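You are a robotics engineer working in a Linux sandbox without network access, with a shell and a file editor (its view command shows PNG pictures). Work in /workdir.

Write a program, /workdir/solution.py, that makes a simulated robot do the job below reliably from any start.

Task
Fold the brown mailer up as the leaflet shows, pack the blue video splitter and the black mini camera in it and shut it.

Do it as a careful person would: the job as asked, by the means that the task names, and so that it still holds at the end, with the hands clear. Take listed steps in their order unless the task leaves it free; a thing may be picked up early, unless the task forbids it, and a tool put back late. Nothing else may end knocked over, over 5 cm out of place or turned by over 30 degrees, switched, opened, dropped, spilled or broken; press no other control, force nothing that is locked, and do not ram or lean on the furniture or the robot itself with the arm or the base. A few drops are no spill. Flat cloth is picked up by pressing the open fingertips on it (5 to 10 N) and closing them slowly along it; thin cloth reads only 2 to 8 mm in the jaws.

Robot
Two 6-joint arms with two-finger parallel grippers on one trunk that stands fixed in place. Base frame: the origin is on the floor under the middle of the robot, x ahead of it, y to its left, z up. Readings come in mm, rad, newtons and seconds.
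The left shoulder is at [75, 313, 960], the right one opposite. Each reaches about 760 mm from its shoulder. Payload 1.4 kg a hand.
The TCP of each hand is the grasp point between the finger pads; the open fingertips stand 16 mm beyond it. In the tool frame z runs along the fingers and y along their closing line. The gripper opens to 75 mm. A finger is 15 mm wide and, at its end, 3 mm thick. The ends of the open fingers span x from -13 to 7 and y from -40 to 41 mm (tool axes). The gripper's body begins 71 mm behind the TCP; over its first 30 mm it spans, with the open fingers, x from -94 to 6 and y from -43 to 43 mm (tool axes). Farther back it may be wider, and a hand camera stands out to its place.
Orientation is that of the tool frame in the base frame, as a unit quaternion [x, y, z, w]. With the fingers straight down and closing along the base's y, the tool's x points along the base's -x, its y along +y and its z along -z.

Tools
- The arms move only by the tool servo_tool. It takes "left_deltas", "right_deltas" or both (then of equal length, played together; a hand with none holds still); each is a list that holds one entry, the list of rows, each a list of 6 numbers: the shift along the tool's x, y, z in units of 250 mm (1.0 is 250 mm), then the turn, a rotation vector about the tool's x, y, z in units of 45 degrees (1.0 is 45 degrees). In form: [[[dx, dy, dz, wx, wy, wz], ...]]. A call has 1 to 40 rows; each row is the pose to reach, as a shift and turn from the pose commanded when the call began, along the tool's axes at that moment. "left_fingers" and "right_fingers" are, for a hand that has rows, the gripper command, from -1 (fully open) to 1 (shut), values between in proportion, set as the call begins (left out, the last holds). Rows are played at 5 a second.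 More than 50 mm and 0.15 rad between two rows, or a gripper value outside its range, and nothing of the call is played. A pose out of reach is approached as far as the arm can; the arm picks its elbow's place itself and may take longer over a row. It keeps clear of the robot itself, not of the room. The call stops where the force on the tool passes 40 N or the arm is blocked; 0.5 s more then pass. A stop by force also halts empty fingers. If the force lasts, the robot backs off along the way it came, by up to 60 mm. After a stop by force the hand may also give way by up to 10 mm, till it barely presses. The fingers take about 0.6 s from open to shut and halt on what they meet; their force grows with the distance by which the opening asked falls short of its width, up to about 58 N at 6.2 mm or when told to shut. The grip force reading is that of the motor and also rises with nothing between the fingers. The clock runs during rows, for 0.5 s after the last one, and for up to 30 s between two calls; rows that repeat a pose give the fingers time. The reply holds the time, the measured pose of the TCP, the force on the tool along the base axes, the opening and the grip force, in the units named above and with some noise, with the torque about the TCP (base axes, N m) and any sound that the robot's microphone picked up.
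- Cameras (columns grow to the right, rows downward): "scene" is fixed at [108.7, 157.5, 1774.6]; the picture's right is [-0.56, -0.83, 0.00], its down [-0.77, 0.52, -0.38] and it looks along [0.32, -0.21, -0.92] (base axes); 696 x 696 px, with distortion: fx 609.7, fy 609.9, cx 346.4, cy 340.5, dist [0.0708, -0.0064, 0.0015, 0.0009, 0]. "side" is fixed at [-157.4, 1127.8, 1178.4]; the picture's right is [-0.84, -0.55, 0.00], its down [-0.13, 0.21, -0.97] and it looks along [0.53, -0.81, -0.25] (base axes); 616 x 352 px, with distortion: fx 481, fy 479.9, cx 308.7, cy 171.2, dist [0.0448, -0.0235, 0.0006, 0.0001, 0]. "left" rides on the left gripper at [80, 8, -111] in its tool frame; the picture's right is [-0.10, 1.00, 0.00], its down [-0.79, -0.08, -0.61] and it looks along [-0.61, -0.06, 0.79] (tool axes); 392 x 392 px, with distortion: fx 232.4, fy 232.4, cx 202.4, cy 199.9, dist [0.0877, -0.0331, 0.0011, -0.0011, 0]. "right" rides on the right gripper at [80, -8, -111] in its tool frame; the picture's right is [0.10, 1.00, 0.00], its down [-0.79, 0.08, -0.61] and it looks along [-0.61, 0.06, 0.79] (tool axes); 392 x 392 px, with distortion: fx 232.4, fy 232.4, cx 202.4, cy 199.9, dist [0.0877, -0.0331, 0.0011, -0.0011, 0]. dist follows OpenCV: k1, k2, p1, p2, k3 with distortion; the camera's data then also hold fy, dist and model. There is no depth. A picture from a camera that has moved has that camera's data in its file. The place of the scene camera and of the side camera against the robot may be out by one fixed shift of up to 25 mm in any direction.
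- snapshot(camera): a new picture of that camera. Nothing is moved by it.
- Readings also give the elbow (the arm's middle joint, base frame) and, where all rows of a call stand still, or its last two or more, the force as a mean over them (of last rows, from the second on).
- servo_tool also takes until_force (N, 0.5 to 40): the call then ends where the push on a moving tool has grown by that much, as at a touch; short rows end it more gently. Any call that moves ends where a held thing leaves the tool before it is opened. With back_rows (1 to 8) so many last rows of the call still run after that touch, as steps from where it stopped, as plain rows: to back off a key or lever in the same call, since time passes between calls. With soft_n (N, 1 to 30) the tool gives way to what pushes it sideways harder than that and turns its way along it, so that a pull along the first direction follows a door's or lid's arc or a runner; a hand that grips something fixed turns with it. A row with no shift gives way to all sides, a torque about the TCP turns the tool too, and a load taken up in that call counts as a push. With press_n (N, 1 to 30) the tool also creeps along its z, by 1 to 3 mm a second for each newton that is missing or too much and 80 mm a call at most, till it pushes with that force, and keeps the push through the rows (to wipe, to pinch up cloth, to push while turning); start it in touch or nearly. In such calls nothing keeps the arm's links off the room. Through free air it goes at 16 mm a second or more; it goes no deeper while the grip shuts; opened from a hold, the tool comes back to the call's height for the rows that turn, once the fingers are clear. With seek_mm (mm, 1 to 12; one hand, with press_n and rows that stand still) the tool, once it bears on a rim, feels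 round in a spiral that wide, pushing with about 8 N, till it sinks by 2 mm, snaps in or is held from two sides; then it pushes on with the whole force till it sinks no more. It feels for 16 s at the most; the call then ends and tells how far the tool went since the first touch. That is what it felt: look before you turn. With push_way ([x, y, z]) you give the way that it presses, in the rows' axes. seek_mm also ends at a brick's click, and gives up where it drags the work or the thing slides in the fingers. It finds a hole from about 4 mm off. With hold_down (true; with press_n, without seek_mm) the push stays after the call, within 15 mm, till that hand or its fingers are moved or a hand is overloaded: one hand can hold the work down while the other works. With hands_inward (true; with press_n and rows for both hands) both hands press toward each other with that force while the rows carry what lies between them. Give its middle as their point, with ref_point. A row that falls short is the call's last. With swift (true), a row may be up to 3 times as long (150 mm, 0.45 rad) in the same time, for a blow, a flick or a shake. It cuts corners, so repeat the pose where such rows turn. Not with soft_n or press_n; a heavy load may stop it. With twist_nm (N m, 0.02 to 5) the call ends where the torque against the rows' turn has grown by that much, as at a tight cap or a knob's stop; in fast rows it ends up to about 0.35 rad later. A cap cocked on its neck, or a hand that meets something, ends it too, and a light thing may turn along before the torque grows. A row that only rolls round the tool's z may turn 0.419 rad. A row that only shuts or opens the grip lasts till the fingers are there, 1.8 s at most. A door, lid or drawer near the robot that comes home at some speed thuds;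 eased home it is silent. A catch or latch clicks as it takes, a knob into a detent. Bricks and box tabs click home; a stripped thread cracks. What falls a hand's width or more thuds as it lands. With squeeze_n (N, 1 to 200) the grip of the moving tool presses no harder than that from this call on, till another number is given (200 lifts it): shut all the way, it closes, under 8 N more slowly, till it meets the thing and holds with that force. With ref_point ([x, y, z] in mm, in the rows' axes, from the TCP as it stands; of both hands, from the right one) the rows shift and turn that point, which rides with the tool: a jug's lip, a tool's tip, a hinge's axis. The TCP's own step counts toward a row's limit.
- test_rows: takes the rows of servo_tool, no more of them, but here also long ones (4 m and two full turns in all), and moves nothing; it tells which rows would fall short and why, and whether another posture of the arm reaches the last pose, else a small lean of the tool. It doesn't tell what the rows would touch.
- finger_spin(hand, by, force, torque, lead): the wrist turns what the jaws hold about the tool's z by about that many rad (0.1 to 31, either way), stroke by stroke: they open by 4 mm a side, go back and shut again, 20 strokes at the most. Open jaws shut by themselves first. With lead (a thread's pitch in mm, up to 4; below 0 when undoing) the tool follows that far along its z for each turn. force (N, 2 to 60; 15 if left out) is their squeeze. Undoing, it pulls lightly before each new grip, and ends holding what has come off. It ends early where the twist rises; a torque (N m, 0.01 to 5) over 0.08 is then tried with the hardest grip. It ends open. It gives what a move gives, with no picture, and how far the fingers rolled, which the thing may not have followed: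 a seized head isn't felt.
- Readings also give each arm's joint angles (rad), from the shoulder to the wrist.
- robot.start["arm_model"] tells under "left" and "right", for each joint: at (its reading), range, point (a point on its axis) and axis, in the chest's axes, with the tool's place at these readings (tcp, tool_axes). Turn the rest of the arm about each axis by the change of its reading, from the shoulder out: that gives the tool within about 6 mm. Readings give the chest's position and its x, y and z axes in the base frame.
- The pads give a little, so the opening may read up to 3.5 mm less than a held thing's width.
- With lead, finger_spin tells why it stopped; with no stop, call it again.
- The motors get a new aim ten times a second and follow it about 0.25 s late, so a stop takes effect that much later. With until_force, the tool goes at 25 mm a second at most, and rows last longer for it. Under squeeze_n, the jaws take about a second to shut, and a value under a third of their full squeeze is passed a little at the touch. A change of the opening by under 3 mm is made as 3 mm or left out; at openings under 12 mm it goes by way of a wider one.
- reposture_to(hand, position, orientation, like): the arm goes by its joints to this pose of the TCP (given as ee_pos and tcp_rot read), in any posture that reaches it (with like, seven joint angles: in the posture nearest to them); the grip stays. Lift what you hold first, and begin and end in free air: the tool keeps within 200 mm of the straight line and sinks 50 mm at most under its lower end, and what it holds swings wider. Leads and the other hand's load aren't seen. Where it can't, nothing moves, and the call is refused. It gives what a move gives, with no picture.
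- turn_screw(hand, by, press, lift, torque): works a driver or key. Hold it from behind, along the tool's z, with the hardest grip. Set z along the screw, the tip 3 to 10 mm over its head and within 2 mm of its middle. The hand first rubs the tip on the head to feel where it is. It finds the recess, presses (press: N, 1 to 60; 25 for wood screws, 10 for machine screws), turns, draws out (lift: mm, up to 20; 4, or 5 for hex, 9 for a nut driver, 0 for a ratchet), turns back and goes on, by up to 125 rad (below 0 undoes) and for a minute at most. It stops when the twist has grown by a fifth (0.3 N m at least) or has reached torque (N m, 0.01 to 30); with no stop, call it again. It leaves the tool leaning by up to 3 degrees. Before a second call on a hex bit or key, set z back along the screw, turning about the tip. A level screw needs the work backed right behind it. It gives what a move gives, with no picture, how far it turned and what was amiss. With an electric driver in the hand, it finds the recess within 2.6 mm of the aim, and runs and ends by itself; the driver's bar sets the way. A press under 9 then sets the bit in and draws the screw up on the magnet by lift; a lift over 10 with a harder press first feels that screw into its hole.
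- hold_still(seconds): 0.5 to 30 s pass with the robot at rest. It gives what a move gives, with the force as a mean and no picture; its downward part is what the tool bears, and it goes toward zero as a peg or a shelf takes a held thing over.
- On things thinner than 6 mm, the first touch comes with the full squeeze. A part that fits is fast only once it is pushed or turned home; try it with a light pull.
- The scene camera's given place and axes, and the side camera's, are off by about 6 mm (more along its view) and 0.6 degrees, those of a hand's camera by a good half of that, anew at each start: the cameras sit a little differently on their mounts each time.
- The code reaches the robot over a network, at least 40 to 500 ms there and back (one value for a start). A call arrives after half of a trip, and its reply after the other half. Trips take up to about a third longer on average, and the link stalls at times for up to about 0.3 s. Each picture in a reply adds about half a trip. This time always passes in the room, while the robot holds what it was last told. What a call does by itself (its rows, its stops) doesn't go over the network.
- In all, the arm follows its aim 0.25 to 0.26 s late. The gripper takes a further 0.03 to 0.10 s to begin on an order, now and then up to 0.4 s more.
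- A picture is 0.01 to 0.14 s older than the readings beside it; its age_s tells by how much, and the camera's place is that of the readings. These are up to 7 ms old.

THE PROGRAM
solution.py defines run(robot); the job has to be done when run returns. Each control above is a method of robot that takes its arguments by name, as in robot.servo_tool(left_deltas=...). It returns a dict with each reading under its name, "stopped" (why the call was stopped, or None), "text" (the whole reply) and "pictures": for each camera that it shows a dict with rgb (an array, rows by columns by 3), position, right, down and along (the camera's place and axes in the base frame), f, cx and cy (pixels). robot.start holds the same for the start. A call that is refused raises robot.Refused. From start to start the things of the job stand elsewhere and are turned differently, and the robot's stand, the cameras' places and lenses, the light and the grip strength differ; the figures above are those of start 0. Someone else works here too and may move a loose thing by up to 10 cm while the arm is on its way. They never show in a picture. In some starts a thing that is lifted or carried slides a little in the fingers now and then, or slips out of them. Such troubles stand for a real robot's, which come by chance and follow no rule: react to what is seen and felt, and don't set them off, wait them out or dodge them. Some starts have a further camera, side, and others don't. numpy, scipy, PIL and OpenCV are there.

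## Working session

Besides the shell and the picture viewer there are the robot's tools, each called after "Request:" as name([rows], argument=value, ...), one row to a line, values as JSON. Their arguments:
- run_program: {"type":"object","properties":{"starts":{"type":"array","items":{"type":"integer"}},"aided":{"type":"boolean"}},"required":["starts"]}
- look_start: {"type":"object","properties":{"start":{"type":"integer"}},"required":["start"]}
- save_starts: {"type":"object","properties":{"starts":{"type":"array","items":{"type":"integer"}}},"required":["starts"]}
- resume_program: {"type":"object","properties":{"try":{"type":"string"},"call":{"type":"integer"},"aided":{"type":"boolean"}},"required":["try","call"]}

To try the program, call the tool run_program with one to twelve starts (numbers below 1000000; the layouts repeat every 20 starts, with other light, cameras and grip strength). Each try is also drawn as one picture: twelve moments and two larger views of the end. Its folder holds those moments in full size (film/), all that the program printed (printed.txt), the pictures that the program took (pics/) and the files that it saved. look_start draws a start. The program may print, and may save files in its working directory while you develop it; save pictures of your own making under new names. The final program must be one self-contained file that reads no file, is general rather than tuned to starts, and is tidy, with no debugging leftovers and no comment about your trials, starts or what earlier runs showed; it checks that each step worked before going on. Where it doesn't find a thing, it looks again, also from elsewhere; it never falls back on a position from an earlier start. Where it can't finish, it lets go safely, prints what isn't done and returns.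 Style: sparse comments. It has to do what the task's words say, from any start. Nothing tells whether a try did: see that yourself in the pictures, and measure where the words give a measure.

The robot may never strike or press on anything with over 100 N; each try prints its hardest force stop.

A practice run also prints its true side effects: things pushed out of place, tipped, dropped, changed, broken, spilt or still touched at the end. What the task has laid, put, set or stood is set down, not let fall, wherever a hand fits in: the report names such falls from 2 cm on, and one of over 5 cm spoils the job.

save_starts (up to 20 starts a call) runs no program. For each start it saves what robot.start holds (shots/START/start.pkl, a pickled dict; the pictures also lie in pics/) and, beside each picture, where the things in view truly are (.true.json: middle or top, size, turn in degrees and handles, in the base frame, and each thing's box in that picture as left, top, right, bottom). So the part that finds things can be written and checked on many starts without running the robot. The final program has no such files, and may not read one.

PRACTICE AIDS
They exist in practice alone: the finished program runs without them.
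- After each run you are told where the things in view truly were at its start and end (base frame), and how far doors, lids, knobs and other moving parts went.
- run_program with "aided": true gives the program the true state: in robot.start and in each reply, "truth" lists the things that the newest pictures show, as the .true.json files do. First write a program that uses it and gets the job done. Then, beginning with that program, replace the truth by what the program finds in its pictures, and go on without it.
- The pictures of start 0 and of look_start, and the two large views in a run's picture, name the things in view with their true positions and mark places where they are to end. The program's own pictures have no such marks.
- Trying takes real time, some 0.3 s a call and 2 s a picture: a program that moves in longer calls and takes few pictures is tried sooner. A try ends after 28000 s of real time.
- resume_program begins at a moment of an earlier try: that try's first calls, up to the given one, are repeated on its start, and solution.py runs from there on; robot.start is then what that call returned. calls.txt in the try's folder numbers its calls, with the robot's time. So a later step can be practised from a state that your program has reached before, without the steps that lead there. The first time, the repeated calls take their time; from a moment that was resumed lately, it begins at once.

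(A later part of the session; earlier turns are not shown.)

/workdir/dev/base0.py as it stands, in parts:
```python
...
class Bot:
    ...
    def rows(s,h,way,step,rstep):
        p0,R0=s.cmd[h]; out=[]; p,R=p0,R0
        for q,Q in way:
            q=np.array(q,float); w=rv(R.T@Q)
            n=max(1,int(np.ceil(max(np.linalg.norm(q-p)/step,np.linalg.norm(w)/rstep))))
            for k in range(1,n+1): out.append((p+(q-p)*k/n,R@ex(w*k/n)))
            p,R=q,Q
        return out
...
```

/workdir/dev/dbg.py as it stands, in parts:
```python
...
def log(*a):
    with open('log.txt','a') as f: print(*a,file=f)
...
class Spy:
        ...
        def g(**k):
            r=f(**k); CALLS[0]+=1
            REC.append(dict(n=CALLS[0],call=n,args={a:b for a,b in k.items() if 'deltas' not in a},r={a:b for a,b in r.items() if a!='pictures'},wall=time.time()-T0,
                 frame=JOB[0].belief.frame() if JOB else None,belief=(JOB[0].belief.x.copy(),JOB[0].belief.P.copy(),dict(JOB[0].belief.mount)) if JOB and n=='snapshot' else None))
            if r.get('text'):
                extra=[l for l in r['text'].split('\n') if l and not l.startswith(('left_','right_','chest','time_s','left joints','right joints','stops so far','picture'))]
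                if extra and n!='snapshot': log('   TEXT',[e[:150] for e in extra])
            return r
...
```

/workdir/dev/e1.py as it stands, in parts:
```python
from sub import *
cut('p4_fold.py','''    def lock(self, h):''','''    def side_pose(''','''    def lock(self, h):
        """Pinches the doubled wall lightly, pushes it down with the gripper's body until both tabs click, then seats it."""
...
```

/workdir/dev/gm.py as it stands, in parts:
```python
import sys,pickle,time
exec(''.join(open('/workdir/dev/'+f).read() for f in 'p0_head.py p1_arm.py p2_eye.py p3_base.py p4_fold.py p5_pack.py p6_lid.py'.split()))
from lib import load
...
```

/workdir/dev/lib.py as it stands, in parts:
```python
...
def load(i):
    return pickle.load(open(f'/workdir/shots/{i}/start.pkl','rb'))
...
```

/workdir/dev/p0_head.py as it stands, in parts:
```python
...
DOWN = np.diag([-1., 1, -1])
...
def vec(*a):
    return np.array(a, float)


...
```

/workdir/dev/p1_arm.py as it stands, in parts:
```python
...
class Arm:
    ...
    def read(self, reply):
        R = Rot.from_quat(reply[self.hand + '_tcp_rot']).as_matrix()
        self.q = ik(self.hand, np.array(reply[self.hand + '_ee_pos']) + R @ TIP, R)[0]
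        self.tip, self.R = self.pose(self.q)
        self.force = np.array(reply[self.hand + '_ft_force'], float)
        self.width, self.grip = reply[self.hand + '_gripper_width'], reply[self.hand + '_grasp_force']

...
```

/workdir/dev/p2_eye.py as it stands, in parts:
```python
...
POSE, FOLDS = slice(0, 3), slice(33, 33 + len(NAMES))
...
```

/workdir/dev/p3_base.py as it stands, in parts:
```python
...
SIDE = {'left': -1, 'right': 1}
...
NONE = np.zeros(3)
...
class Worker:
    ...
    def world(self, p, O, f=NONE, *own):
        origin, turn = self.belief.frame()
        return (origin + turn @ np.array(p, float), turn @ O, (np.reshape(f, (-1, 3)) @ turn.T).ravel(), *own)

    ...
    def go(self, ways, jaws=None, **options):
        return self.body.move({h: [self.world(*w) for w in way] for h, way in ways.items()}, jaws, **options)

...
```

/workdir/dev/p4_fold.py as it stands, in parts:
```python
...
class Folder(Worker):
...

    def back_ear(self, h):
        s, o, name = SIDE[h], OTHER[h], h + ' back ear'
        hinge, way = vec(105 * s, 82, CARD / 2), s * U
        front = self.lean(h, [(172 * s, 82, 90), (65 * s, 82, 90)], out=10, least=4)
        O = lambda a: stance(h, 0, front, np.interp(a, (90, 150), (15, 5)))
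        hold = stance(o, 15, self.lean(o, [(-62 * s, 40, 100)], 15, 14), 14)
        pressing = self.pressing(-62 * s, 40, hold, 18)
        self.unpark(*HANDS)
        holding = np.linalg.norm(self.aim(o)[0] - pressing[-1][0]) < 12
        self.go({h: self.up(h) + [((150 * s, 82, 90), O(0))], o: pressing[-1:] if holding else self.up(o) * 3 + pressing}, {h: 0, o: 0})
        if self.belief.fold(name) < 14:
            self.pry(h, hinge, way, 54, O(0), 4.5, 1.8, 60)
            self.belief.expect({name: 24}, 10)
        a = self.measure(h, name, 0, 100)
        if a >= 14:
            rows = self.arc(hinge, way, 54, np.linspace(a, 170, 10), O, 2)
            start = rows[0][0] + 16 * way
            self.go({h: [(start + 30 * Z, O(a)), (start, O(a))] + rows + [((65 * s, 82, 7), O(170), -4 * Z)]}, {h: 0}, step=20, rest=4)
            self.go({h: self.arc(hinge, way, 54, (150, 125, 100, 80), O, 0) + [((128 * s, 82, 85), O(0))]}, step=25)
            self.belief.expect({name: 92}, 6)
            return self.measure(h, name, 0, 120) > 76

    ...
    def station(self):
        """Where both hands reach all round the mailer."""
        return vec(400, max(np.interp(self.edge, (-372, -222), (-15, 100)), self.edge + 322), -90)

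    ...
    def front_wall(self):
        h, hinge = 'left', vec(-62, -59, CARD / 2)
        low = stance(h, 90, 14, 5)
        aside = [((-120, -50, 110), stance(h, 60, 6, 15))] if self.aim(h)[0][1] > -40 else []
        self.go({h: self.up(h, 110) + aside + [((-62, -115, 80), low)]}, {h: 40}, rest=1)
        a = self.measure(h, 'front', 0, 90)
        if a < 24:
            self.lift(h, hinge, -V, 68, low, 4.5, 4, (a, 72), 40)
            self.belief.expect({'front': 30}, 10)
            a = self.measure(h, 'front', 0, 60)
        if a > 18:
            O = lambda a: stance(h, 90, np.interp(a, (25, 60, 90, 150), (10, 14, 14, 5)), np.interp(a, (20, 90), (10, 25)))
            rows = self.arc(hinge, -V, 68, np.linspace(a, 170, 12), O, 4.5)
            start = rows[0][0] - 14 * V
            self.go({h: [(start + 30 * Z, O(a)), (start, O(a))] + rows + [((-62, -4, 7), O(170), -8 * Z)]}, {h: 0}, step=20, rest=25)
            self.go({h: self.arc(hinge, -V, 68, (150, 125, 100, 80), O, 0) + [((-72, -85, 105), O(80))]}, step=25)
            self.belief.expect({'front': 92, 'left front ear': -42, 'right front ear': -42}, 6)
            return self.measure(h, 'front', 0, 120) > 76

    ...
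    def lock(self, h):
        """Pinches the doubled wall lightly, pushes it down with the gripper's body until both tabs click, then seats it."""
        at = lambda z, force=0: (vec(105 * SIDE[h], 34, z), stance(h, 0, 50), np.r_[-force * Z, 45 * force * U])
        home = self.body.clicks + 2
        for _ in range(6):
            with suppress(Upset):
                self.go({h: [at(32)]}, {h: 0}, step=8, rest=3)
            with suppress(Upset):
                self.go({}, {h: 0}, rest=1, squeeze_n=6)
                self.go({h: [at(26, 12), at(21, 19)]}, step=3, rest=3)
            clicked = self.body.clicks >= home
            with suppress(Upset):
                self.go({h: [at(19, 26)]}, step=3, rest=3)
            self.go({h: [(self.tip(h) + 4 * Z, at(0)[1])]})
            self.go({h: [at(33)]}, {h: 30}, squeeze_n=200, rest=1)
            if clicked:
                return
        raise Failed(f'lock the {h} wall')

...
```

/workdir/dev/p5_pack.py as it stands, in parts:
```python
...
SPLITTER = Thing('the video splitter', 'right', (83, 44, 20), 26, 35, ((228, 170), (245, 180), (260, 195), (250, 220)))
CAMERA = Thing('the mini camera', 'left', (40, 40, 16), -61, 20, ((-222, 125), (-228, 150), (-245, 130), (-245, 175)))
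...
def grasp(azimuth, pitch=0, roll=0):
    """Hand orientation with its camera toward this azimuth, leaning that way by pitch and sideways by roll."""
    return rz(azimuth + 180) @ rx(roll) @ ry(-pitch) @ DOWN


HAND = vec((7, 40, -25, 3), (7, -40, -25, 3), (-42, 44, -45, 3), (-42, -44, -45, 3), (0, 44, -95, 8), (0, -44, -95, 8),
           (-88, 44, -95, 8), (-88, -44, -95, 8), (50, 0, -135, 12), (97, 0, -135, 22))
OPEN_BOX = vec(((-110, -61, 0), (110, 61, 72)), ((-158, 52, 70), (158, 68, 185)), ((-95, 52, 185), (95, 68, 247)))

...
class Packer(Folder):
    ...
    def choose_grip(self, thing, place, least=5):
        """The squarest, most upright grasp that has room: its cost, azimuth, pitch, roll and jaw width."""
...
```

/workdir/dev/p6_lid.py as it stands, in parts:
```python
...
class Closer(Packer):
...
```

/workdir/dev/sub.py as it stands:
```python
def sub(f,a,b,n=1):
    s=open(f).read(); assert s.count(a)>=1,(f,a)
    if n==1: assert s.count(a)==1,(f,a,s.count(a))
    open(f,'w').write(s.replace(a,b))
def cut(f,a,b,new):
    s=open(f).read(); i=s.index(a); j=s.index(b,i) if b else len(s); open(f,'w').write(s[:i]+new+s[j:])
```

```bash
cd /workdir/dev; python3 - <<'E'
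from sub import *
cut('p5_pack.py',"HAND = vec(","OPEN_BOX",'''HAND = vec(*((x, y * s, z, r) for s in (-1, 1) for x, y, z, r in (
    (7, 40, -25, 3), (-42, 44, -45, 3), (0, 42, -60, 3), (-65, 44, -70, 3), (0, 44, -95, 8), (-44, 44, -95, 8), (-88, 44, -95, 8),
    (-40, 14, -135, 18), (0, 8, -130, 14), (25, 8, -135, 12))), (0, 0, -95, 8), (50, 0, -135, 12), (72, 0, -135, 16), (97, 0, -135, 22))
''')
sub('p4_fold.py','''    def back_ear(self, h):''','''    def meet(self, row, gap):
        """Comes down beside a panel and takes up the push gently, since a knock would jar the holding hand."""
        p, O, f = row
        return [(p + gap + 30 * Z, O), (p + gap, O), (p, O, NONE, 5), (p, O, f / 4), (p, O, f / 2), (p, O, f * 3 / 4)]

    def back_ear(self, h):''')
sub('p4_fold.py','''            start = rows[0][0] + 16 * way
            self.go({h: [(start + 30 * Z, O(a)), (start, O(a))] + rows +''','''            self.go({h: self.meet(rows[0], 16 * way) + rows +''')
sub('p4_fold.py','''            start = rows[0][0] - 14 * V
            self.go({h: [(start + 30 * Z, O(a)), (start, O(a))] + rows +''','''            self.go({h: self.meet(rows[0], -14 * V) + rows +''')
sub('p4_fold.py',"self.go({h: [at(32)]}, {h: 0}, step=8, rest=3)","self.go({h: [at(32)]}, {h: 0}, step=8, rest=5, squeeze_n=30)")
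E
cat > dm.py <<'E'
import sys,pickle,time
exec(''.join(open('/workdir/dev/'+f).read() for f in 'p0_head.py p1_arm.py p2_eye.py p3_base.py p4_fold.py p5_pack.py p6_lid.py'.split()))
from lib import load
class R: start=load(0)
J=Closer(R)
edge=float(sys.argv[1]); J.edge=edge; J.belief.x[POSE]=J.station()+(10,0,0); J.folded=1; thing=(SPLITTER,CAMERA)[int(sys.argv[2])]; h=thing.hand
us=range(80,221,28)
print('      '+' '.join('%-22d'%u for u in us))
for v in (220,180,150,120,95,60,20):
    o=[]
    for u in us:
        if v<85 and u<135: o.append(' '*22); continue
        p=J.world((u*SIDE[h],v,0),DOWN)[0]; g=J.choose_grip(thing,vec(p[0],p[1],20))
        top=p+(thing.size[2]+2)*Z; haven=J.world((225*SIDE[h],130,0),DOWN)[0]; far=np.linalg.norm((haven-top)[:2]); end=top+(haven-top)*(1,1,0)/(far+.1)*min(far,100)
        room=lambda R:min(16,*(J.room(h,p,R) for p in (top+45*Z,top,end)))
        b=max(((room(grasp(a,t)),-t,a) for t in range(10,46,5) for a in range(0,360,20)),key=lambda x:x[0])
        o.append('%3.0f p%2d|%3.0f p%2d a%3d  '%(g[0],g[2],b[0],-b[1],b[2]))
    print('v%3d '%v,' '.join(o))
E
python3 dm.py -229 1; python3 dm.py -372 1;  python3 dm.py -229 0
```

```text
      80                     108                    136                    164                    192                    220                   
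v220   40 p40| 16 p35 a120    40 p40| 16 p30 a140    45 p45| 16 p30 a140    45 p45| 16 p25 a160    51 p30| 16 p25 a160    46 p25| 16 p25 a160  
v180   33 p30| 16 p30 a120    20 p20| 16 p20 a120    20 p20| 16 p20 a120    20 p20| 16 p15 a160    20 p20| 16 p15 a140    25 p20| 16 p15 a160  
v150   55 p30| 16 p30 a100    26 p 5| 16 p10 a260    10 p10| 16 p10 a100     5 p 5| 16 p10 a100     5 p 5| 16 p10 a100     5 p 5| 16 p10 a100  
v120  221 p45|  1 p45 a 80   215 p 5| -0 p40 a 80   157 p 5|  1 p25 a100    61 p 5|  6 p15 a160    21 p 5| 16 p10 a120     5 p 5| 16 p10 a120  
v 95  292 p15| -8 p10 a100   261 p 5| -3 p45 a160   261 p 5| -3 p45 a160   260 p20| -1 p25 a 80    57 p45| 16 p45 a100     5 p 5| 16 p10 a160  
v 60                                                 66 p45| 16 p45 a100    33 p30| 16 p30 a100    33 p30| 16 p20 a 80    30 p30| 16 p15 a100  
v 20                                                226 p40|  2 p45 a140    49 p45| 16 p45 a120    35 p35| 16 p25 a140     5 p 5| 16 p10 a120  
      80                     108                    136                    164                    192                    220                   
v220   45 p45| 16 p35 a140    45 p45| 16 p35 a140    45 p45| 16 p35 a140    40 p40| 16 p30 a140    40 p40| 16 p30 a140    40 p40| 16 p25 a160  
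v180   30 p30| 16 p30 a120    30 p30| 16 p25 a140    25 p25| 16 p25 a120    25 p25| 16 p20 a140    20 p20| 16 p20 a140    20 p20| 16 p20 a120  
v150   51 p25| 16 p30 a100    29 p20| 16 p20 a120    15 p15| 16 p15 a140    15 p15| 16 p15 a120    10 p10| 16 p15 a100    10 p10| 16 p10 a 60  
v120  221 p45|  2 p45 a 80   217 p 5|  2 p45 a 80   157 p 5|  2 p45 a 80   106 p40| 13 p45 a 80    21 p 5| 16 p10 a120     5 p 5| 16 p10 a120  
v 95  323 p 5| -7 p15 a 60   300 p15| -7 p45 a100   261 p 5| -3 p45 a160   144 p45| 11 p45 a 80    57 p45| 16 p35 a 80     5 p 5| 16 p10 a 60  
v 60                                                 66 p45| 16 p40 a 80    33 p30| 16 p30 a 80    33 p30| 16 p20 a 80    30 p30| 16 p15 a100  
v 20                                                226 p40|  2 p45 a140    49 p45| 16 p45 a120    35 p35| 16 p25 a140     5 p 5| 16 p10 a200  
      80                     108                    136                    164                    192                    220                   
v220   87 p45| 16 p45 a220    61 p40| 16 p40 a220    53 p35| 12 p45 a200    35 p35| 16 p35 a200    30 p30| 16 p35 a200    30 p30| 16 p30 a180  
v180   92 p35|  3 p35 a240    72 p30| 15 p30 a220    55 p25|  6 p30 a200    25 p25| 16 p25 a200    21 p20| 16 p25 a200    20 p20| 16 p25 a180  
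v150  129 p30|  3 p30 a240   100 p25|  4 p25 a220    55 p20|  0 p20 a220    50 p20| 14 p20 a200    15 p15| 16 p20 a180    15 p15| 16 p15 a180  
v120  342 p15| -8 p25 a240   276 p20|-10 p20 a180   168 p10| -3 p15 a220    53 p10|  6 p15 a200    29 p10| 14 p10 a180    10 p10| 16 p10 a160  
v 95  336 p10| -8 p25 a280   330 p10|-12 p15 a240   238 p 5| -3 p45 a200   159 p 5| -3 p45 a200    65 p 5|  4 p15 a220     5 p 5| 16 p10 a160  
v 60                                                217 p45| -2 p35 a220    89 p45|  4 p45 a200    81 p45|  4 p45 a200    29 p 5| 16 p45 a200  
v 20                                                144 p40|  2 p45 a220    63 p45| 15 p45 a200    35 p35| 16 p35 a200    35 p35| 16 p10 a160  
```

```bash
cd /workdir/dev; cat > ds.py <<'E'
import pickle,glob,numpy as np,re,os
n=0
for d in sorted(glob.glob('../runs/0[3-5]*_*')):
    if not os.path.exists(d+'/log.pkl'): continue
    R=pickle.load(open(d+'/log.pkl','rb')); last={}; L=open(d+'/log.txt').read(); st=[(int(c),s) for s,c in re.findall(r'== (\w+) call (\d+)',L)]
    n+= 'camera' in [s for _,s in st]
    for r in R:
        t=r['r'].get('truth',[]); t=t['things'] if isinstance(t,dict) else t
        for x in t:
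            if x['name'] in('brown mailer','blue video splitter','black mini camera'):
                c=np.array(x['centre']); p=last.get(x['name'])
                if p is not None and np.linalg.norm(c[:2]-p[0][:2])>25 and abs(c[2]-p[0][2])<1.5 and c[2]<752.5 and 'left_ee_pos' in r['r']:
                    s=[s for k,s in st if k<r['n']][-1:]
                    if x['name']=='brown mailer' and s and s[0] in('square','hold','tuckw','shut'): continue
                    print(d[8:],s,r['n'],p[1],x['name'][-8:],p[0][:2],c[:2],'%.0f'%np.linalg.norm(c-p[0]),'hands',[round(float(np.linalg.norm(np.array(r['r'][h+'_ee_pos'])-p[0]))) for h in('left','right')],[r['r'][h+'_gripper_width'] for h in('left','right')])
                last[x['name']]=(c,r['n'])
print(n)
E
python3 ds.py | tail -40
```

```text
030_start109 ['clear'] 41 40 n mailer [294. -80.] [279. -56.] 28 hands [246, 179] [0.0, 75.0]
030_start156 ['splitter'] 173 172 splitter [ 544. -216.] [ 593. -183.] 59 hands [640, 90] [75.0, 63.8]
030_start20 ['splitter'] 175 174 splitter [ 634. -148.] [643. -60.] 88 hands [642, 14] [74.9, 64.1]
030_start20 ['splitter'] 188 187 n mailer [379.  97.] [353.  91.] 27 hands [356, 500] [74.9, 74.9]
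030_start84 ['camera'] 204 203 i camera [503. 287.] [443. 321.] 69 hands [6, 685] [74.7, 74.9]
032_start204 ['camera'] 222 221 i camera [513. 302.] [577. 279.] 68 hands [3, 866] [74.9, 74.9]
032_start211 ['clearC'] 14 13 i camera [403. 159.] [459. 148.] 57 hands [72, 708] [75.0, 75.0]
032_start217 ['earR'] 40 39 splitter [ 573. -187.] [ 624. -224.] 63 hands [315, 114] [0.0, 32.1]
043_start300 ['camera'] 229 228 i camera [569. 337.] [623. 273.] 84 hands [14, 922] [75.0, 74.6]
043_start302 ['clearS'] 20 19 splitter [ 457. -160.] [ 557. -172.] 101 hands [727, 13] [74.9, 74.9]
043_start307 ['camera'] 216 215 i camera [570. 252.] [514. 299.] 73 hands [23, 845] [75.0, 75.0]
043_start309 ['clearC'] 17 16 i camera [437. 182.] [492. 191.] 56 hands [71, 733] [75.1, 75.1]
043_start309 ['clearC'] 19 18 i camera [503. 192.] [530. 197.] 27 hands [73, 766] [75.1, 75.1]
043_start311 ['fail'] 290 289 n mailer [420.  -5.] [445.   8.] 28 hands [232, 93] [48.1, 30.5]
044_start313 ['splitter'] 197 196 splitter [ 643. -294.] [ 636. -236.] 58 hands [921, 80] [75.0, 63.9]
044_start317 ['clearS'] 35 34 splitter [ 632. -157.] [ 665. -153.] 33 hands [799, 24] [75.0, 0.0]
044_start317 ['splitter'] 214 213 n mailer [408.  61.] [450.  77.] 45 hands [525, 295] [75.0, 75.0]
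044_start317 ['splitter'] 255 254 n mailer [458.  56.] [440.  76.] 27 hands [550, 248] [75.0, 74.6]
044_start318 ['camera'] 214 213 i camera [547. 250.] [601. 241.] 55 hands [75, 838] [75.1, 75.1]
044_start331 ['clearC'] 17 16 i camera [403. 159.] [457. 188.] 61 hands [75, 708] [75.0, 75.0]
048_start317 ['splitter'] 215 214 splitter [ 676. -152.] [ 591. -158.] 85 hands [819, 111] [75.0, 0.0]
049_start334 ['splitter'] 228 227 splitter [ 620. -125.] [644. -72.] 58 hands [773, 13] [75.0, 74.8]
049_start334 ['splitter'] 239 238 splitter [654. -83.] [ 569. -115.] 91 hands [762, 109] [75.0, 0.0]
049_start337 ['clearS'] 36 35 splitter [ 632. -157.] [ 587. -183.] 52 hands [799, 75] [75.0, 0.0]
049_start342 ['clearS'] 23 22 splitter [ 457. -160.] [ 407. -184.] 55 hands [727, 13] [75.1, 75.1]
049_start343 ['splitter'] 216 215 splitter [ 595. -206.] [ 628. -157.] 59 hands [829, 77] [74.8, 63.7]
049_start345 ['clearC'] 19 18 i camera [640. 243.] [611. 295.] 60 hands [72, 869] [75.0, 75.0]
049_start346 ['splitter'] 230 229 splitter [ 565. -204.] [ 563. -121.] 83 hands [806, 8] [74.5, 74.5]
050_start362 ['camera'] 271 270 i camera [519. 319.] [512. 243.] 76 hands [7, 879] [74.6, 74.5]
52
```

```bash
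cd /workdir/dev && ls && wc -l p0_head.py p1_arm.py p2_eye.py p3_base.py p4_fold.py p5_pack.py p6_lid.py p7_job.py && cat p5_pack.py
```

```text
a.py
base0.py
build.sh
cam.py
cg.py
ch.py
ch2.py
dbg.py
dm.py
dry.py
ds.py
e1.py
e2.py
e3.py
e4.py
e5.py
e6.py
e7.py
ears.py
ex.py
fl.py
fl2.py
fo.py
ft.py
fw.py
gm.py
hm.py
hs.py
kin.py
lay.py
lg.sh
lib.py
ls.sh
m1.py
m2.py
m3.py
m4.py
m5.py
m6.py
m7.py
m8.py
mk.sh
mont.py
mt.py
mv.py
old
opt2.py
opt2d.py
opt3.py
p0_head.py
p1_arm.py
p2_eye.py
p3_base.py
p3_job.py
p3_old.py
p4_fold.py
p5_pack.py
p6_lid.py
p7_job.py
pic.py
raw.py
resume.txt
rm.py
sim2d.py
sm.sh
still.py
sub.py
sw.sh
t1.py
t10.py
t11.py
t12.py
t2.py
t3.py
t4.py
t5.py
t6.py
t7.py
t8.py
t9.py
try2d.py
tweak.py
vt.py
x0.py
   52 p0_head.py
  199 p1_arm.py
  297 p2_eye.py
  178 p3_base.py
  295 p4_fold.py
  243 p5_pack.py
  170 p6_lid.py
   45 p7_job.py
 1479 total


# ---------------------------------------------------------------- packing

Thing = namedtuple('Thing', 'name hand size berth pitch spots')
SPLITTER = Thing('the video splitter', 'right', (83, 44, 20), 26, 35, ((228, 170), (245, 180), (260, 195), (250, 220)))
CAMERA = Thing('the mini camera', 'left', (40, 40, 16), -61, 20, ((-222, 125), (-228, 150), (-245, 130), (-245, 175)))
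CUBE = np.array(np.meshgrid(*[(-.5, .5)] * 3)).reshape(3, -1).T


def blobs(view, seeds):
    """Each seed grown to where its colour is halfway to that of its surroundings: hull, colour, and its contrast."""
    square = lambda n: np.ones((n, n), np.uint8)
    seeds = cv2.morphologyEx(cv2.morphologyEx(seeds.astype(np.uint8), cv2.MORPH_CLOSE, square(3)), cv2.MORPH_OPEN, square(3))
    count, label, stats, _ = cv2.connectedComponentsWithStats(seeds)
    for k in range(1, count):
        if 60 < stats[k, 4] < 20000:
            seed = (label == k).astype(np.uint8)
            near = cv2.dilate(seed, square(9))
            colour, around = np.median(view.rgb[seed > 0], 0), np.median(view.rgb[cv2.dilate(near, square(7)) > near], 0)
            share = (view.rgb - around) @ (colour - around) / (np.sum((colour - around) ** 2) + 1)
            shadow = view.warm > np.log((np.r_[colour[0], around[0]] + 8) / (np.r_[colour[2], around[2]] + 8)).max() + .12
            grown = cv2.morphologyEx(((share > .5) & ~shadow).astype(np.uint8) * near, cv2.MORPH_OPEN, square(3)) | seed
            contour = max(cv2.findContours(grown, cv2.RETR_EXTERNAL, cv2.CHAIN_APPROX_NONE)[0], key=cv2.contourArea)
            hull = cv2.convexHull(contour).astype(np.float32)
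            if cv2.contourArea(contour) > .6 * cv2.contourArea(hull):
                yield hull + .6 * np.sign(hull - hull.mean(0)), colour, around.mean() / (colour.mean() + 1)


def find(view, eye, axes, thing, floor):
    """Fit, place and turn of each blob that could be the thing."""
    size, z = np.array(thing.size), floor + thing.size[2] / 2
    top = view.rgb.max(2)
    if thing is SPLITTER:
        seeds = [view.warm < level for level in (-.55, -.3, -.05)]
    else:
        seeds = [(top < level * np.percentile(top, 85)) & (view.warm < .5) for level in (.25, .29, .34, .4, .48, .56)]
    outline = lambda x: cv2.convexHull(view.project(CUBE * size @ rz(x[2]).T + (x[0], x[1], z), eye, axes).astype(np.float32))
    for hull, colour, contrast in (blob for seed in seeds for blob in blobs(view, seed)):
        area, moments = cv2.contourArea(hull), cv2.moments(hull)
        x, y, _ = view.ground(vec(moments['m10'], moments['m01']) / moments['m00'], z, eye, axes)
        if not (265 < x < 780 and abs(y) < 520 and .45 < area / cv2.contourArea(outline((x, y, 0))) < 1.7):
            continue
        blue = colour[2] > 1.3 * colour[0] + 4
        if blue != (thing is SPLITTER) or not blue and contrast < 1.6:
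            continue

        def misfit(pose):
            shape = outline(pose)
            both = min(cv2.intersectConvexConvex(shape, hull)[0], area, cv2.contourArea(shape))
            return 1 - both / (area + cv2.contourArea(shape) - both)
        guess = min((vec(x, y, a) for a in range(0, 180, 10)), key=misfit)
        fit = minimize(misfit, guess, method='Nelder-Mead',
                       options={'initial_simplex': guess + np.eye(4, 3) * 4, 'xatol': .2, 'fatol': .002})
        yield 1 - fit.fun, fit.x


def grasp(azimuth, pitch=0, roll=0):
    """Hand orientation with its camera toward this azimuth, leaning that way by pitch and sideways by roll."""
    return rz(azimuth + 180) @ rx(roll) @ ry(-pitch) @ DOWN


HAND = vec(*((x, y * s, z, r) for s in (-1, 1) for x, y, z, r in (
    (7, 40, -25, 3), (-42, 44, -45, 3), (0, 42, -60, 3), (-65, 44, -70, 3), (0, 44, -95, 8), (-44, 44, -95, 8), (-88, 44, -95, 8),
    (-40, 14, -135, 18), (0, 8, -130, 14), (25, 8, -135, 12))), (0, 0, -95, 8), (50, 0, -135, 12), (72, 0, -135, 16), (97, 0, -135, 22))
OPEN_BOX = vec(((-110, -61, 0), (110, 61, 72)), ((-158, 52, 70), (158, 68, 185)), ((-95, 52, 185), (95, 68, 247)))


def distance(points, boxes):
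    return np.linalg.norm(np.maximum(0, np.maximum(boxes[:, :1] - points, points - boxes[:, 1:])), axis=2).min(0)


class Packer(Folder):
    folded = False

    def room(self, h, tip, R):
        """Least distance of the arm from the furniture and the mailer, or its shortfall in reach, in mm."""
        q, margin = ik(h, tip, R)
        (_, _, elbow, knuckle, wrist, _), axes = fk(h, q)[2:]
        points = np.r_[tip + HAND[:, :3] @ R.T, [wrist, wrist + 62 * SIGN[h] * axes[4]], np.linspace(knuckle, elbow, 6)]
        solid = vec(((-300, -900, 0), (163, 900, 855)), ((325, -2000, 0), (900, self.edge - 12, 962)), ((0, -900, 0), (900, 900, 725)))
        gap = distance(points, solid)
        if self.folded:
            gap = np.minimum(gap, distance(self.local(points), OPEN_BOX))
        q = q - self.arm[h].offset
        joints = min(200 * np.r_[q - LOW, HIGH - q].min() - 10, 100 * (q[2] - .55) + 200 * min(margin, 0))
        return min((gap - np.r_[HAND[:, 3], 35, 38, [42] * 6]).min(), joints)

    def route(self, h, tip, R, jaws=None):
        """Takes a hand to this pose, straight or by way of a point beside the mailer."""
        self.unpark(h)
        start, s = self.arm[h].aim[:2], SIDE[h]

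        def least(way):
            return min(self.room(h, *between(a, b, k)) for a, b in zip([start] + way, way) for k in np.linspace(.08, 1, 12))
        ways = [[(tip, R)]] + [[self.world((u * s, v, z), stance(h, yaw, 10))[:2], (tip, R)]
                               for z in (125, 270) for u, v in ((235, -10), (245, 60), (200, -30)) for yaw in (40, 0, 80)]
        enough = min(self.room(h, tip, R) - 3, 12)
        way = next((way for way in ways if least(way) > enough), None) or max(ways, key=least)
        self.body.move({h: [(*pose, NONE) for pose in way]}, None if jaws is None else {h: jaws}, rest=1)
        self.arm[h].anchor()

    def park(self, *hands):
        for h in hands:
            if not self.parked(h):
                if self.aim(h)[0][2] < 95:
                    self.go({h: [(self.aim(h)[0] - 45 * self.aim(h)[1][:, 2] + 20 * Z, self.aim(h)[1])]})
                self.route(h, READY[h], DOWN, 75)
                self.body.move({h: [(PARK[h], DOWN, NONE)]}, rest=1)

    def spot(self, name, thing, boxed=False):
        """Where a new picture shows the thing, on the table or in the mailer; None if it does not."""
        view = View(self.body.look(name))
        q = self.arm[name].q if name in HANDS else None
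        found = find(view, *self.belief.camera(view, name, q, self.belief.x), thing, TABLE + CARD * boxed)
        inside = lambda place: (np.abs(self.local(vec(*place[:2], TABLE))[:2]) < (95, 55)).all()
        found = [(fit, place) for fit, place in found if (fit > .6 and inside(place) if boxed else fit > .78) and place[1] > self.edge - 15]
        return max(found, key=lambda f: f[0])[1] if found else None

    def locate(self, thing):
        h = thing.hand
        self.park(*HANDS)
        place = self.spot('scene', thing)
        for u, v, z, front in ((220, 60, 270, 20), (215, -50, 220, 5), (230, -130, 200, 0), (120, -60, 270, 10)):
            if place is None:
                self.route(h, *self.world((u * SIDE[h], v, z), stance(h, 0, front))[:2], 75)
                place = self.spot(h, thing)
        if place is None:
            raise Failed('find ' + thing.name)
        return place

    def grip_pose(self, place, R, jaws):
        z = 1.5 + jaws / 2 * abs(R[2, 1]) + 7 * abs(R[2, 0])
        return vec(place[0], place[1], TABLE + z) + (7 * R[:, 2] + 3 * R[:, 0]) * (1, 1, 0)

    def choose_grip(self, thing, place, least=5):
        """The squarest, most upright grasp that has room: its cost, azimuth, pitch, roll and jaw width."""
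        h, best = thing.hand, (np.inf,)
        for skew, pitch, roll in product((0, 14, -14, 28, -28), range(least, 46, 5), (0, 6, -6, 12, -12)):
            cost, jaws = pitch + 2.5 * abs(roll) + 1.5 * abs(skew), 64 if roll and abs(skew) < 20 else 75
            if cost < best[0] and (thing is SPLITTER or not roll):
                for azimuth in place[2] + skew + np.arange(0, 360, 180 if thing is SPLITTER else 90):
                    R = grasp(azimuth, pitch, roll)
                    room = min(self.room(h, self.grip_pose(place, R, jaws) - back * R[:, 2], R) for back in (0, 65))
                    best = min(best, (cost + 4 * max(16 - room, 0) + 10 * max(8 - room, 0), azimuth, pitch, roll, jaws))
        return best

    def drag(self, thing, place, haven):
        """Draws a thing that no grasp has room for toward a better place, with the fingertips on its top."""
        h, top = thing.hand, vec(place[0], place[1], TABLE + thing.size[2] + 2)
        far = np.linalg.norm((haven - top)[:2])
        way = (haven - top) * (1, 1, 0) / (far + .1)
        end = top + way * min(far, 100)
        room = lambda R: min(16, *(self.room(h, p, R) for p in (top + 45 * Z, top, end)))
        R = max((grasp(azimuth, pitch) for pitch in range(10, 46, 5) for azimuth in range(0, 360, 20)), key=room)
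        if room(R) < -5:
            raise Failed('reach ' + thing.name)
        self.route(h, top + 45 * Z, R, 0)
        self.body.move({h: [(top + 8 * Z, R, NONE, 15), (top, R, -3 * Z, 4), (end, R, way - 3 * Z, 8)]}, rest=1)
        self.body.move({h: [(end + 4 * Z, R, NONE), (end + 45 * Z, R, NONE, 15)]})

    def pick(self, thing, place, haven, least=5):
        """Takes the thing from the table, and notes where it sits in the hand."""
        h, period = thing.hand, 180 if thing is SPLITTER else 90
        for _ in range(4):
            cost, azimuth, pitch, roll, jaws = self.choose_grip(thing, place, least)
            if cost > 90:
                return self.drag(thing, place, haven)
            R = grasp(azimuth, pitch, roll)
            self.route(h, self.grip_pose(place, R, jaws) - 65 * R[:, 2], R, jaws)
            seen = self.spot(h, thing)
            if seen is None:
                return False
            turn, place, off = (seen[2] - place[2] + period / 2) % period - period / 2, seen, np.linalg.norm((seen - place)[:2])
            R = grasp(azimuth + turn, pitch, roll)
            tip = self.grip_pose(place, R, jaws)
            if off < 25 and abs(turn) < 12 and self.room(h, tip, R) > 0:
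                break
        else:
            return False
        self.body.move({h: [(tip - 35 * R[:, 2], R, NONE, 15), (tip - 6 * R[:, 2], R, NONE, 10), (tip, R, -Z, 4)]}, rest=2)
        self.body.move({h: [(self.grip_pose(place, R, thing.size[1]), R, -Z)]}, {h: 0}, rest=3)
        self.pitch, self.held = pitch, self.arm[h].R.T @ (vec(place[0], place[1], TABLE) - self.arm[h].tip) * (1, 0, 1)
        gripped = self.holds(h) and abs(self.arm[h].width - thing.size[1]) < 7
        if not gripped:
            self.go({}, {h: 75}, rest=2)
        self.body.move({h: [(tip + 8 * Z - 12 * R[:, 2], R, NONE, 10), (tip - 65 * R[:, 2], R, NONE)]}, step=25)
        return self.holds(h)

    def put(self, h, foot, O, clear):
        """Sets the held thing down with its foot at this place of the mailer's frame; False if it was lost on the way."""
        tip = foot - O @ self.held + 22 * abs(O[2, 1]) * Z
        above = lambda z: (tip + z * (Z - 1.3 * abs(O[2, 1]) * V), O)
        self.route(h, *self.world(*above(clear))[:2])
        if self.holds(h) and foot[2]:
            self.check(h)
            self.go({h: [above(clear - 8)]})
        if self.holds(h):
            self.go({h: [above(16), (*above(2), NONE, 6), (tip, O, -3 * Z)]}, step=16, rest=2)
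        placed = self.holds(h)
        if placed:
            self.go({h: [above(3)]}, {h: self.arm[h].width + 11}, rest=3)
        self.go({h: [(*above(max(30, self.aim(h)[0][2] - tip[2])), NONE, 12), above(clear + 11)]}, step=25, rest=1)
        return placed

    def set_aside(self, h, spot, turn):
        turn = self.belief.frame()[1].T @ rz(turn)
        return self.put(h, self.local(vec(*spot[:2], TABLE)), turn @ stance(h, 25) @ ry(-self.pitch), 45)

    def clear_way(self, thing):
        """Moves a thing to where the blank neither sweeps over it nor, once folded, hides it."""
        h, goal, long = thing.hand, self.station(), thing is SPLITTER
        low = np.abs(PLACE[:, 1]) < 128
        swept = np.concatenate([PLACE[low | (k == 0), :2] @ rz(a)[:2, :2].T + (x, y)
                                for k, (x, y, a) in enumerate(np.linspace(self.belief.x[POSE], goal + (10, 0, 0), 6))])
        free = lambda p: min(np.linalg.norm(swept - (p + rz(p[2]) @ (d * long, 0, 0))[:2], axis=1).min() for d in (-36, 0, 36))
        spots = [vec(goal[0] + v, goal[1] - u, 25 * SIDE[h]) for u, v in thing.spots]
        spot = next((p for p in spots if free(p) > 48), max(spots, key=free))
        if not self.holds(h):
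            place = self.locate(thing)
            if free(spot) < 32 or free(place) > min(36, free(spot) - 10) and (long or np.linalg.norm((place - spot)[:2]) < 70):
                return True
            _, _, pitch, roll, _ = self.choose_grip(thing, spot)
            if not self.pick(thing, place, spot, min(pitch + abs(roll), 40)):
                return False
        self.set_aside(h, spot, goal[2])
        return False

    def pack(self, thing):
        h = thing.hand
        if not self.holds(h):
            self.park(*HANDS)
            if self.spot('scene', thing, True) is not None:
                return True
            if not self.pick(thing, self.locate(thing), self.world((225 * SIDE[h], 130, 0), DOWN)[0]):
                return False
        if self.pitch > thing.pitch:
            self.set_aside(h, self.world((215 * SIDE[h], 0, 0), DOWN)[0], self.belief.x[2])
            return False
        self.put(h, vec(thing.berth, 18, CARD), rx(22) @ stance(h, 90, 0, self.pitch), 104)
        done = self.spot(h, thing, True) is not None
        self.park(h)
        return done
```

```bash
cd /workdir/dev && cat p0_head.py p3_base.py p7_job.py
```

```text
import re
from collections import namedtuple
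from contextlib import suppress
from itertools import product

import cv2
import numpy as np
from scipy.optimize import least_squares, minimize
from scipy.spatial.transform import Rotation as Rot

HANDS = ('left', 'right')
SIGN = {'left': 1, 'right': -1}
DOWN = np.diag([-1., 1, -1])
TIP = np.array([0., 0, 16])
TABLE = 740.


class Failed(Exception):
    """The job cannot be finished."""


class Upset(Exception):
    """A step has to begin anew."""


def vec(*a):
    return np.array(a, float)


def ex(w):
    return Rot.from_rotvec(w).as_matrix()


def rv(R):
    return Rot.from_matrix(R).as_rotvec()


def rx(a):
    c, s = np.cos(np.radians(a)), np.sin(np.radians(a))
    return np.array([[1, 0, 0], [0, c, -s], [0, s, c]])


def ry(a):
    c, s = np.cos(np.radians(a)), np.sin(np.radians(a))
    return np.array([[c, 0, s], [0, 1, 0], [-s, 0, c]])


def rz(a):
    c, s = np.cos(np.radians(a)), np.sin(np.radians(a))
    return np.array([[c, -s, 0], [s, c, 0], [0, 0, 1]])




# ---------------------------------------------------------------- looking and moving in the mailer's frame

SIDE = {'left': -1, 'right': 1}
OTHER = {'left': 'right', 'right': 'left'}
NONE = np.zeros(3)
PARK = {h: vec(200, 470 * SIGN[h], 985) for h in HANDS}
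READY = {h: vec(250, 200 * SIGN[h], 985) for h in HANDS}


def stance(h, yaw=0, front=0, out=0):
    """Hand orientation in the mailer's frame: its camera turned from the front outward, leaning to the front and outward."""
    s = SIDE[h]
    return ry(s * out) @ rx(front) @ rz(s * yaw - 90) @ np.diag([1., -1, -1])


def spoke(way, angle):
    return way * np.cos(np.radians(angle)) + Z * np.sin(np.radians(angle))


class Worker:
    def __init__(self, robot):
        self.body, self.belief = Body(robot), Belief()
        self.arm = self.body.arm

    def world(self, p, O, f=NONE, *own):
        origin, turn = self.belief.frame()
        return (origin + turn @ np.array(p, float), turn @ O, (np.reshape(f, (-1, 3)) @ turn.T).ravel(), *own)

    def local(self, p):
        origin, turn = self.belief.frame()
        return (p - origin) @ turn

    def tip(self, h):
        return self.local(self.arm[h].tip)

    def aim(self, h):
        return self.local(self.arm[h].aim[0]), self.belief.frame()[1].T @ self.arm[h].aim[1]

    def go(self, ways, jaws=None, **options):
        return self.body.move({h: [self.world(*w) for w in way] for h, way in ways.items()}, jaws, **options)

    def lean(self, h, points, yaw=0, out=0, least=0):
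        """The least lean to the front at which the hand reaches all these points."""
        margin = lambda front: min(ik(h, *self.world(p, stance(h, yaw, front, out))[:2])[1] for p in points)
        leans = range(least, 56, 4)
        return next((a for a in leans if margin(a) > .12), max(leans, key=margin))

    def up(self, h, z=100):
        p, O = self.aim(h)
        return [((p[0], p[1], max(z, p[2])), O)]

    def see(self, name, shift=0, turn=0, view=None):
        """Takes a picture and fits the mailer to it, allowing for this much shift and turn."""
        belief = self.belief
        view = view or View(self.body.look(name))
        q = self.arm[name].q if name in HANDS else None
        if name in HANDS:
            self.arm[name].anchor()
            belief.reset(slice(ERRORS[name].stop - 6, ERRORS[name].stop), 0, SLACK)
        belief.stir(min(shift, 6) + .5, min(turn, 3) + .3)
        good = lambda fit: len(fit[2]) > max(40, .6 * len(fit[3]))
        fit = belief.match(view, name, q, belief.x)
        if not good(fit) or shift > 6:
            kept, spread = belief.x, belief.P.copy()
            belief.stir(8, 3)
            for guess in belief.sweep(view, name, q, max(shift, 40), max(turn, 14)):
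                belief.x = guess
                fit = max(fit, belief.match(view, name, q, guess), key=lambda f: len(f[2]) - 8 * (f is not fit))
            belief.x, belief.P = kept, spread
        if good(fit):
            belief.x, belief.P = fit[:2]
            for h in HANDS:
                self.arm[h].correct(belief.x[ERRORS[h]])
        return good(fit)

    def check(self, h):
        """Looks from a hand before it touches the mailer, which must be about where it was."""
        before = self.belief.x[POSE].copy()
        if not (self.see(h, 3, 1) or self.see('scene', 110, 25)) or np.abs((self.belief.x[POSE] - before) * (1, 1, 2)).max() > 25:
            raise Upset

    def measure(self, name, panel, low, high):
        """The angle of a fold that may lie anywhere in this range."""
        belief, view = self.belief, View(self.body.look(name))
        self.see(name, 5, 2, view)
        q = self.arm[name].q if name in HANDS else None
        belief.expect({panel: belief.scan(view, name, q, panel, np.arange(low, high + 1, 3.))}, 3)
        if not self.see(name, view=view) and name in HANDS:
            self.see('scene', 110, 25)
            return self.measure('scene', panel, low, high)
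        return belief.fold(panel)

    def choose(self, h, panels, states):
        """Looks from a hand, and fits the one of these sets of angles that explains the picture best."""
        belief, view = self.belief, View(self.body.look(h))
        belief.stir(3, 1)

        def agreement(folds):
            belief.expect(folds)
            _, _, found, in_sight = belief.match(view, h, self.arm[h].q, belief.x)
            return 3 * len(found) - 2 * len(in_sight)
        belief.expect(max((dict(zip(panels, state)) for state in states), key=agreement))
        if not self.see(h, 3, 1, view):
            self.see('scene', 110, 25)
            raise Upset
        return [belief.fold(panel) for panel in panels]

    def parked(self, h):
        return np.linalg.norm(self.arm[h].tip - PARK[h]) < 30

    def unpark(self, *hands):
        self.body.move({h: [(READY[h], DOWN, NONE)] for h in hands if self.parked(h)})

    def survey(self):
        self.body.move({h: [(PARK[h], DOWN, NONE)] for h in HANDS}, {h: 75 for h in HANDS}, rest=1)
        scene = View(self.body.look('scene'))
        for camera in ('scene', 'scene', 'left', 'right'):
            if camera in HANDS:
                self.unpark(*HANDS)
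            self.belief.reset(POSE, (370, 0, -90), vec(30, 30, 5))
            if self.see(camera, 180, 60):
                break
        else:
            raise Failed('the mailer was not found')
        for h in HANDS:
            s = SIDE[h]
            self.unpark(h)
            O = stance(h, 0, self.lean(h, [(85 * s, 15, 150)]), 0)
            self.go({h: [((85 * s, 15, 150), O)]}, rest=1)
            view = View(self.body.look(h))
            self.belief.gauge(view, h, self.arm[h].q, self.arm[h].width)
            if not self.see(h, view=view):
                self.see('scene', 110, 25)
            if h == 'left':
                self.go({h: [((-150, 30, 150), stance(h, 0, 10, 5))]})
        self.edge = scene.table_end(*self.belief.camera(scene, 'scene', None, self.belief.x)) or self.belief.x[1] - 300
        return True

    def rise(self, *hands, z=110):
        self.go({h: self.up(h, z) for h in hands if self.aim(h)[0][2] < z - 30})

    def back_off(self, *hands):
        """Takes the load off these hands, frees what they pinch and draws them back."""
        hands = [h for h in hands if not self.parked(h)]
        for h in hands:
            self.arm[h].halt()
        loose = {h: max(self.arm[h].width + 8, 30) for h in hands if self.arm[h].width > 1 and not self.holds(h)}
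        self.go({h: [self.aim(h)] for h in hands}, loose, rest=3)
        self.go({h: [(self.aim(h)[0] - 30 * self.aim(h)[1][:, 2], self.aim(h)[1])] for h in hands}, step=20)
        self.go({h: self.up(h, 140) for h in hands}, step=25, rest=1)

    def insist(self, what, step, *hands, tries=4):
        """Repeats a step until it reports success."""
        upset = False
        for _ in range(tries):
            try:
                if upset:
                    self.back_off(*hands)
                upset = False
                if step():
                    return
            except Upset:
                upset = True
        raise Failed(what)

    def holds(self, h):
        return 15 < self.arm[h].width < 56 and self.arm[h].grip > 15

    def pinch(self, h, least=1):
        self.go({}, {h: 0}, rest=3)
        if not least < self.arm[h].width < least + 8:
            self.go({}, {h: 40}, rest=2)
            raise Upset

    def pressing(self, u, v, O, force):
        return [((u, v, 100), O), ((u, v, 22), O), ((u, v, 6), O, NONE, 8), ((u, v, 3), O, -force * Z, 8)]


class Job(Closer):
    def steps(self):
        """What is achieved, how, the hands that draw back after an upset, and the number of tries."""
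        return [('find the mailer', self.survey, HANDS, 2),
                ('move ' + CAMERA.name + ' clear', lambda: self.clear_way(CAMERA), ['left'], 7),
                ('move ' + SPLITTER.name + ' clear', lambda: self.clear_way(SPLITTER), ['right'], 7),
                ('fold the right back ear', lambda: self.back_ear('right'), HANDS, 5),
                ('fold the left back ear', lambda: self.back_ear('left'), HANDS, 5),
                ('raise the back wall', self.square_up, HANDS, 3),
                ('raise the front wall', self.front_wall, ['left'], 5),
                ('fold the front ears', self.front_ears, HANDS, 1),
                ('hold the back wall upright', self.hold_back_wall, HANDS, 3),
                ('lock the side walls', self.side_walls, HANDS, 1),
                ('pack ' + SPLITTER.name, lambda: self.pack(SPLITTER), ['right'], 7),
                ('pack ' + CAMERA.name, lambda: self.pack(CAMERA), ['left'], 7),
                ('fold the wings', self.crease_wings, HANDS, 3),
                ('fold the flap', self.crease_flap, HANDS, 3),
                ('tuck the wings in', self.tuck_wings, HANDS, 5),
                ('shut the lid', self.shut, HANDS, 7)]

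    def let_go(self):
        self.back_off(*HANDS)
        for h in HANDS:
            if self.holds(h):
                self.set_aside(h, self.world((230 * SIDE[h], 125 * (not self.folded), 0), DOWN)[0], self.belief.x[2])
        self.park(*HANDS)

    def work(self):
        steps = self.steps()
        try:
            while steps:
                what, step, hands, tries = steps[0]
                self.insist(what, step, *hands, tries=tries)
                steps.pop(0)
            print('The mailer is packed and shut.')
        except (Failed, self.body.robot.Refused) as error:
            print(f'Stopped at: {error}. Not done:', ', '.join(step[0] for step in steps))
            with suppress(Upset, self.body.robot.Refused):
                self.let_go()


def run(robot):
    Job(robot).work()
```

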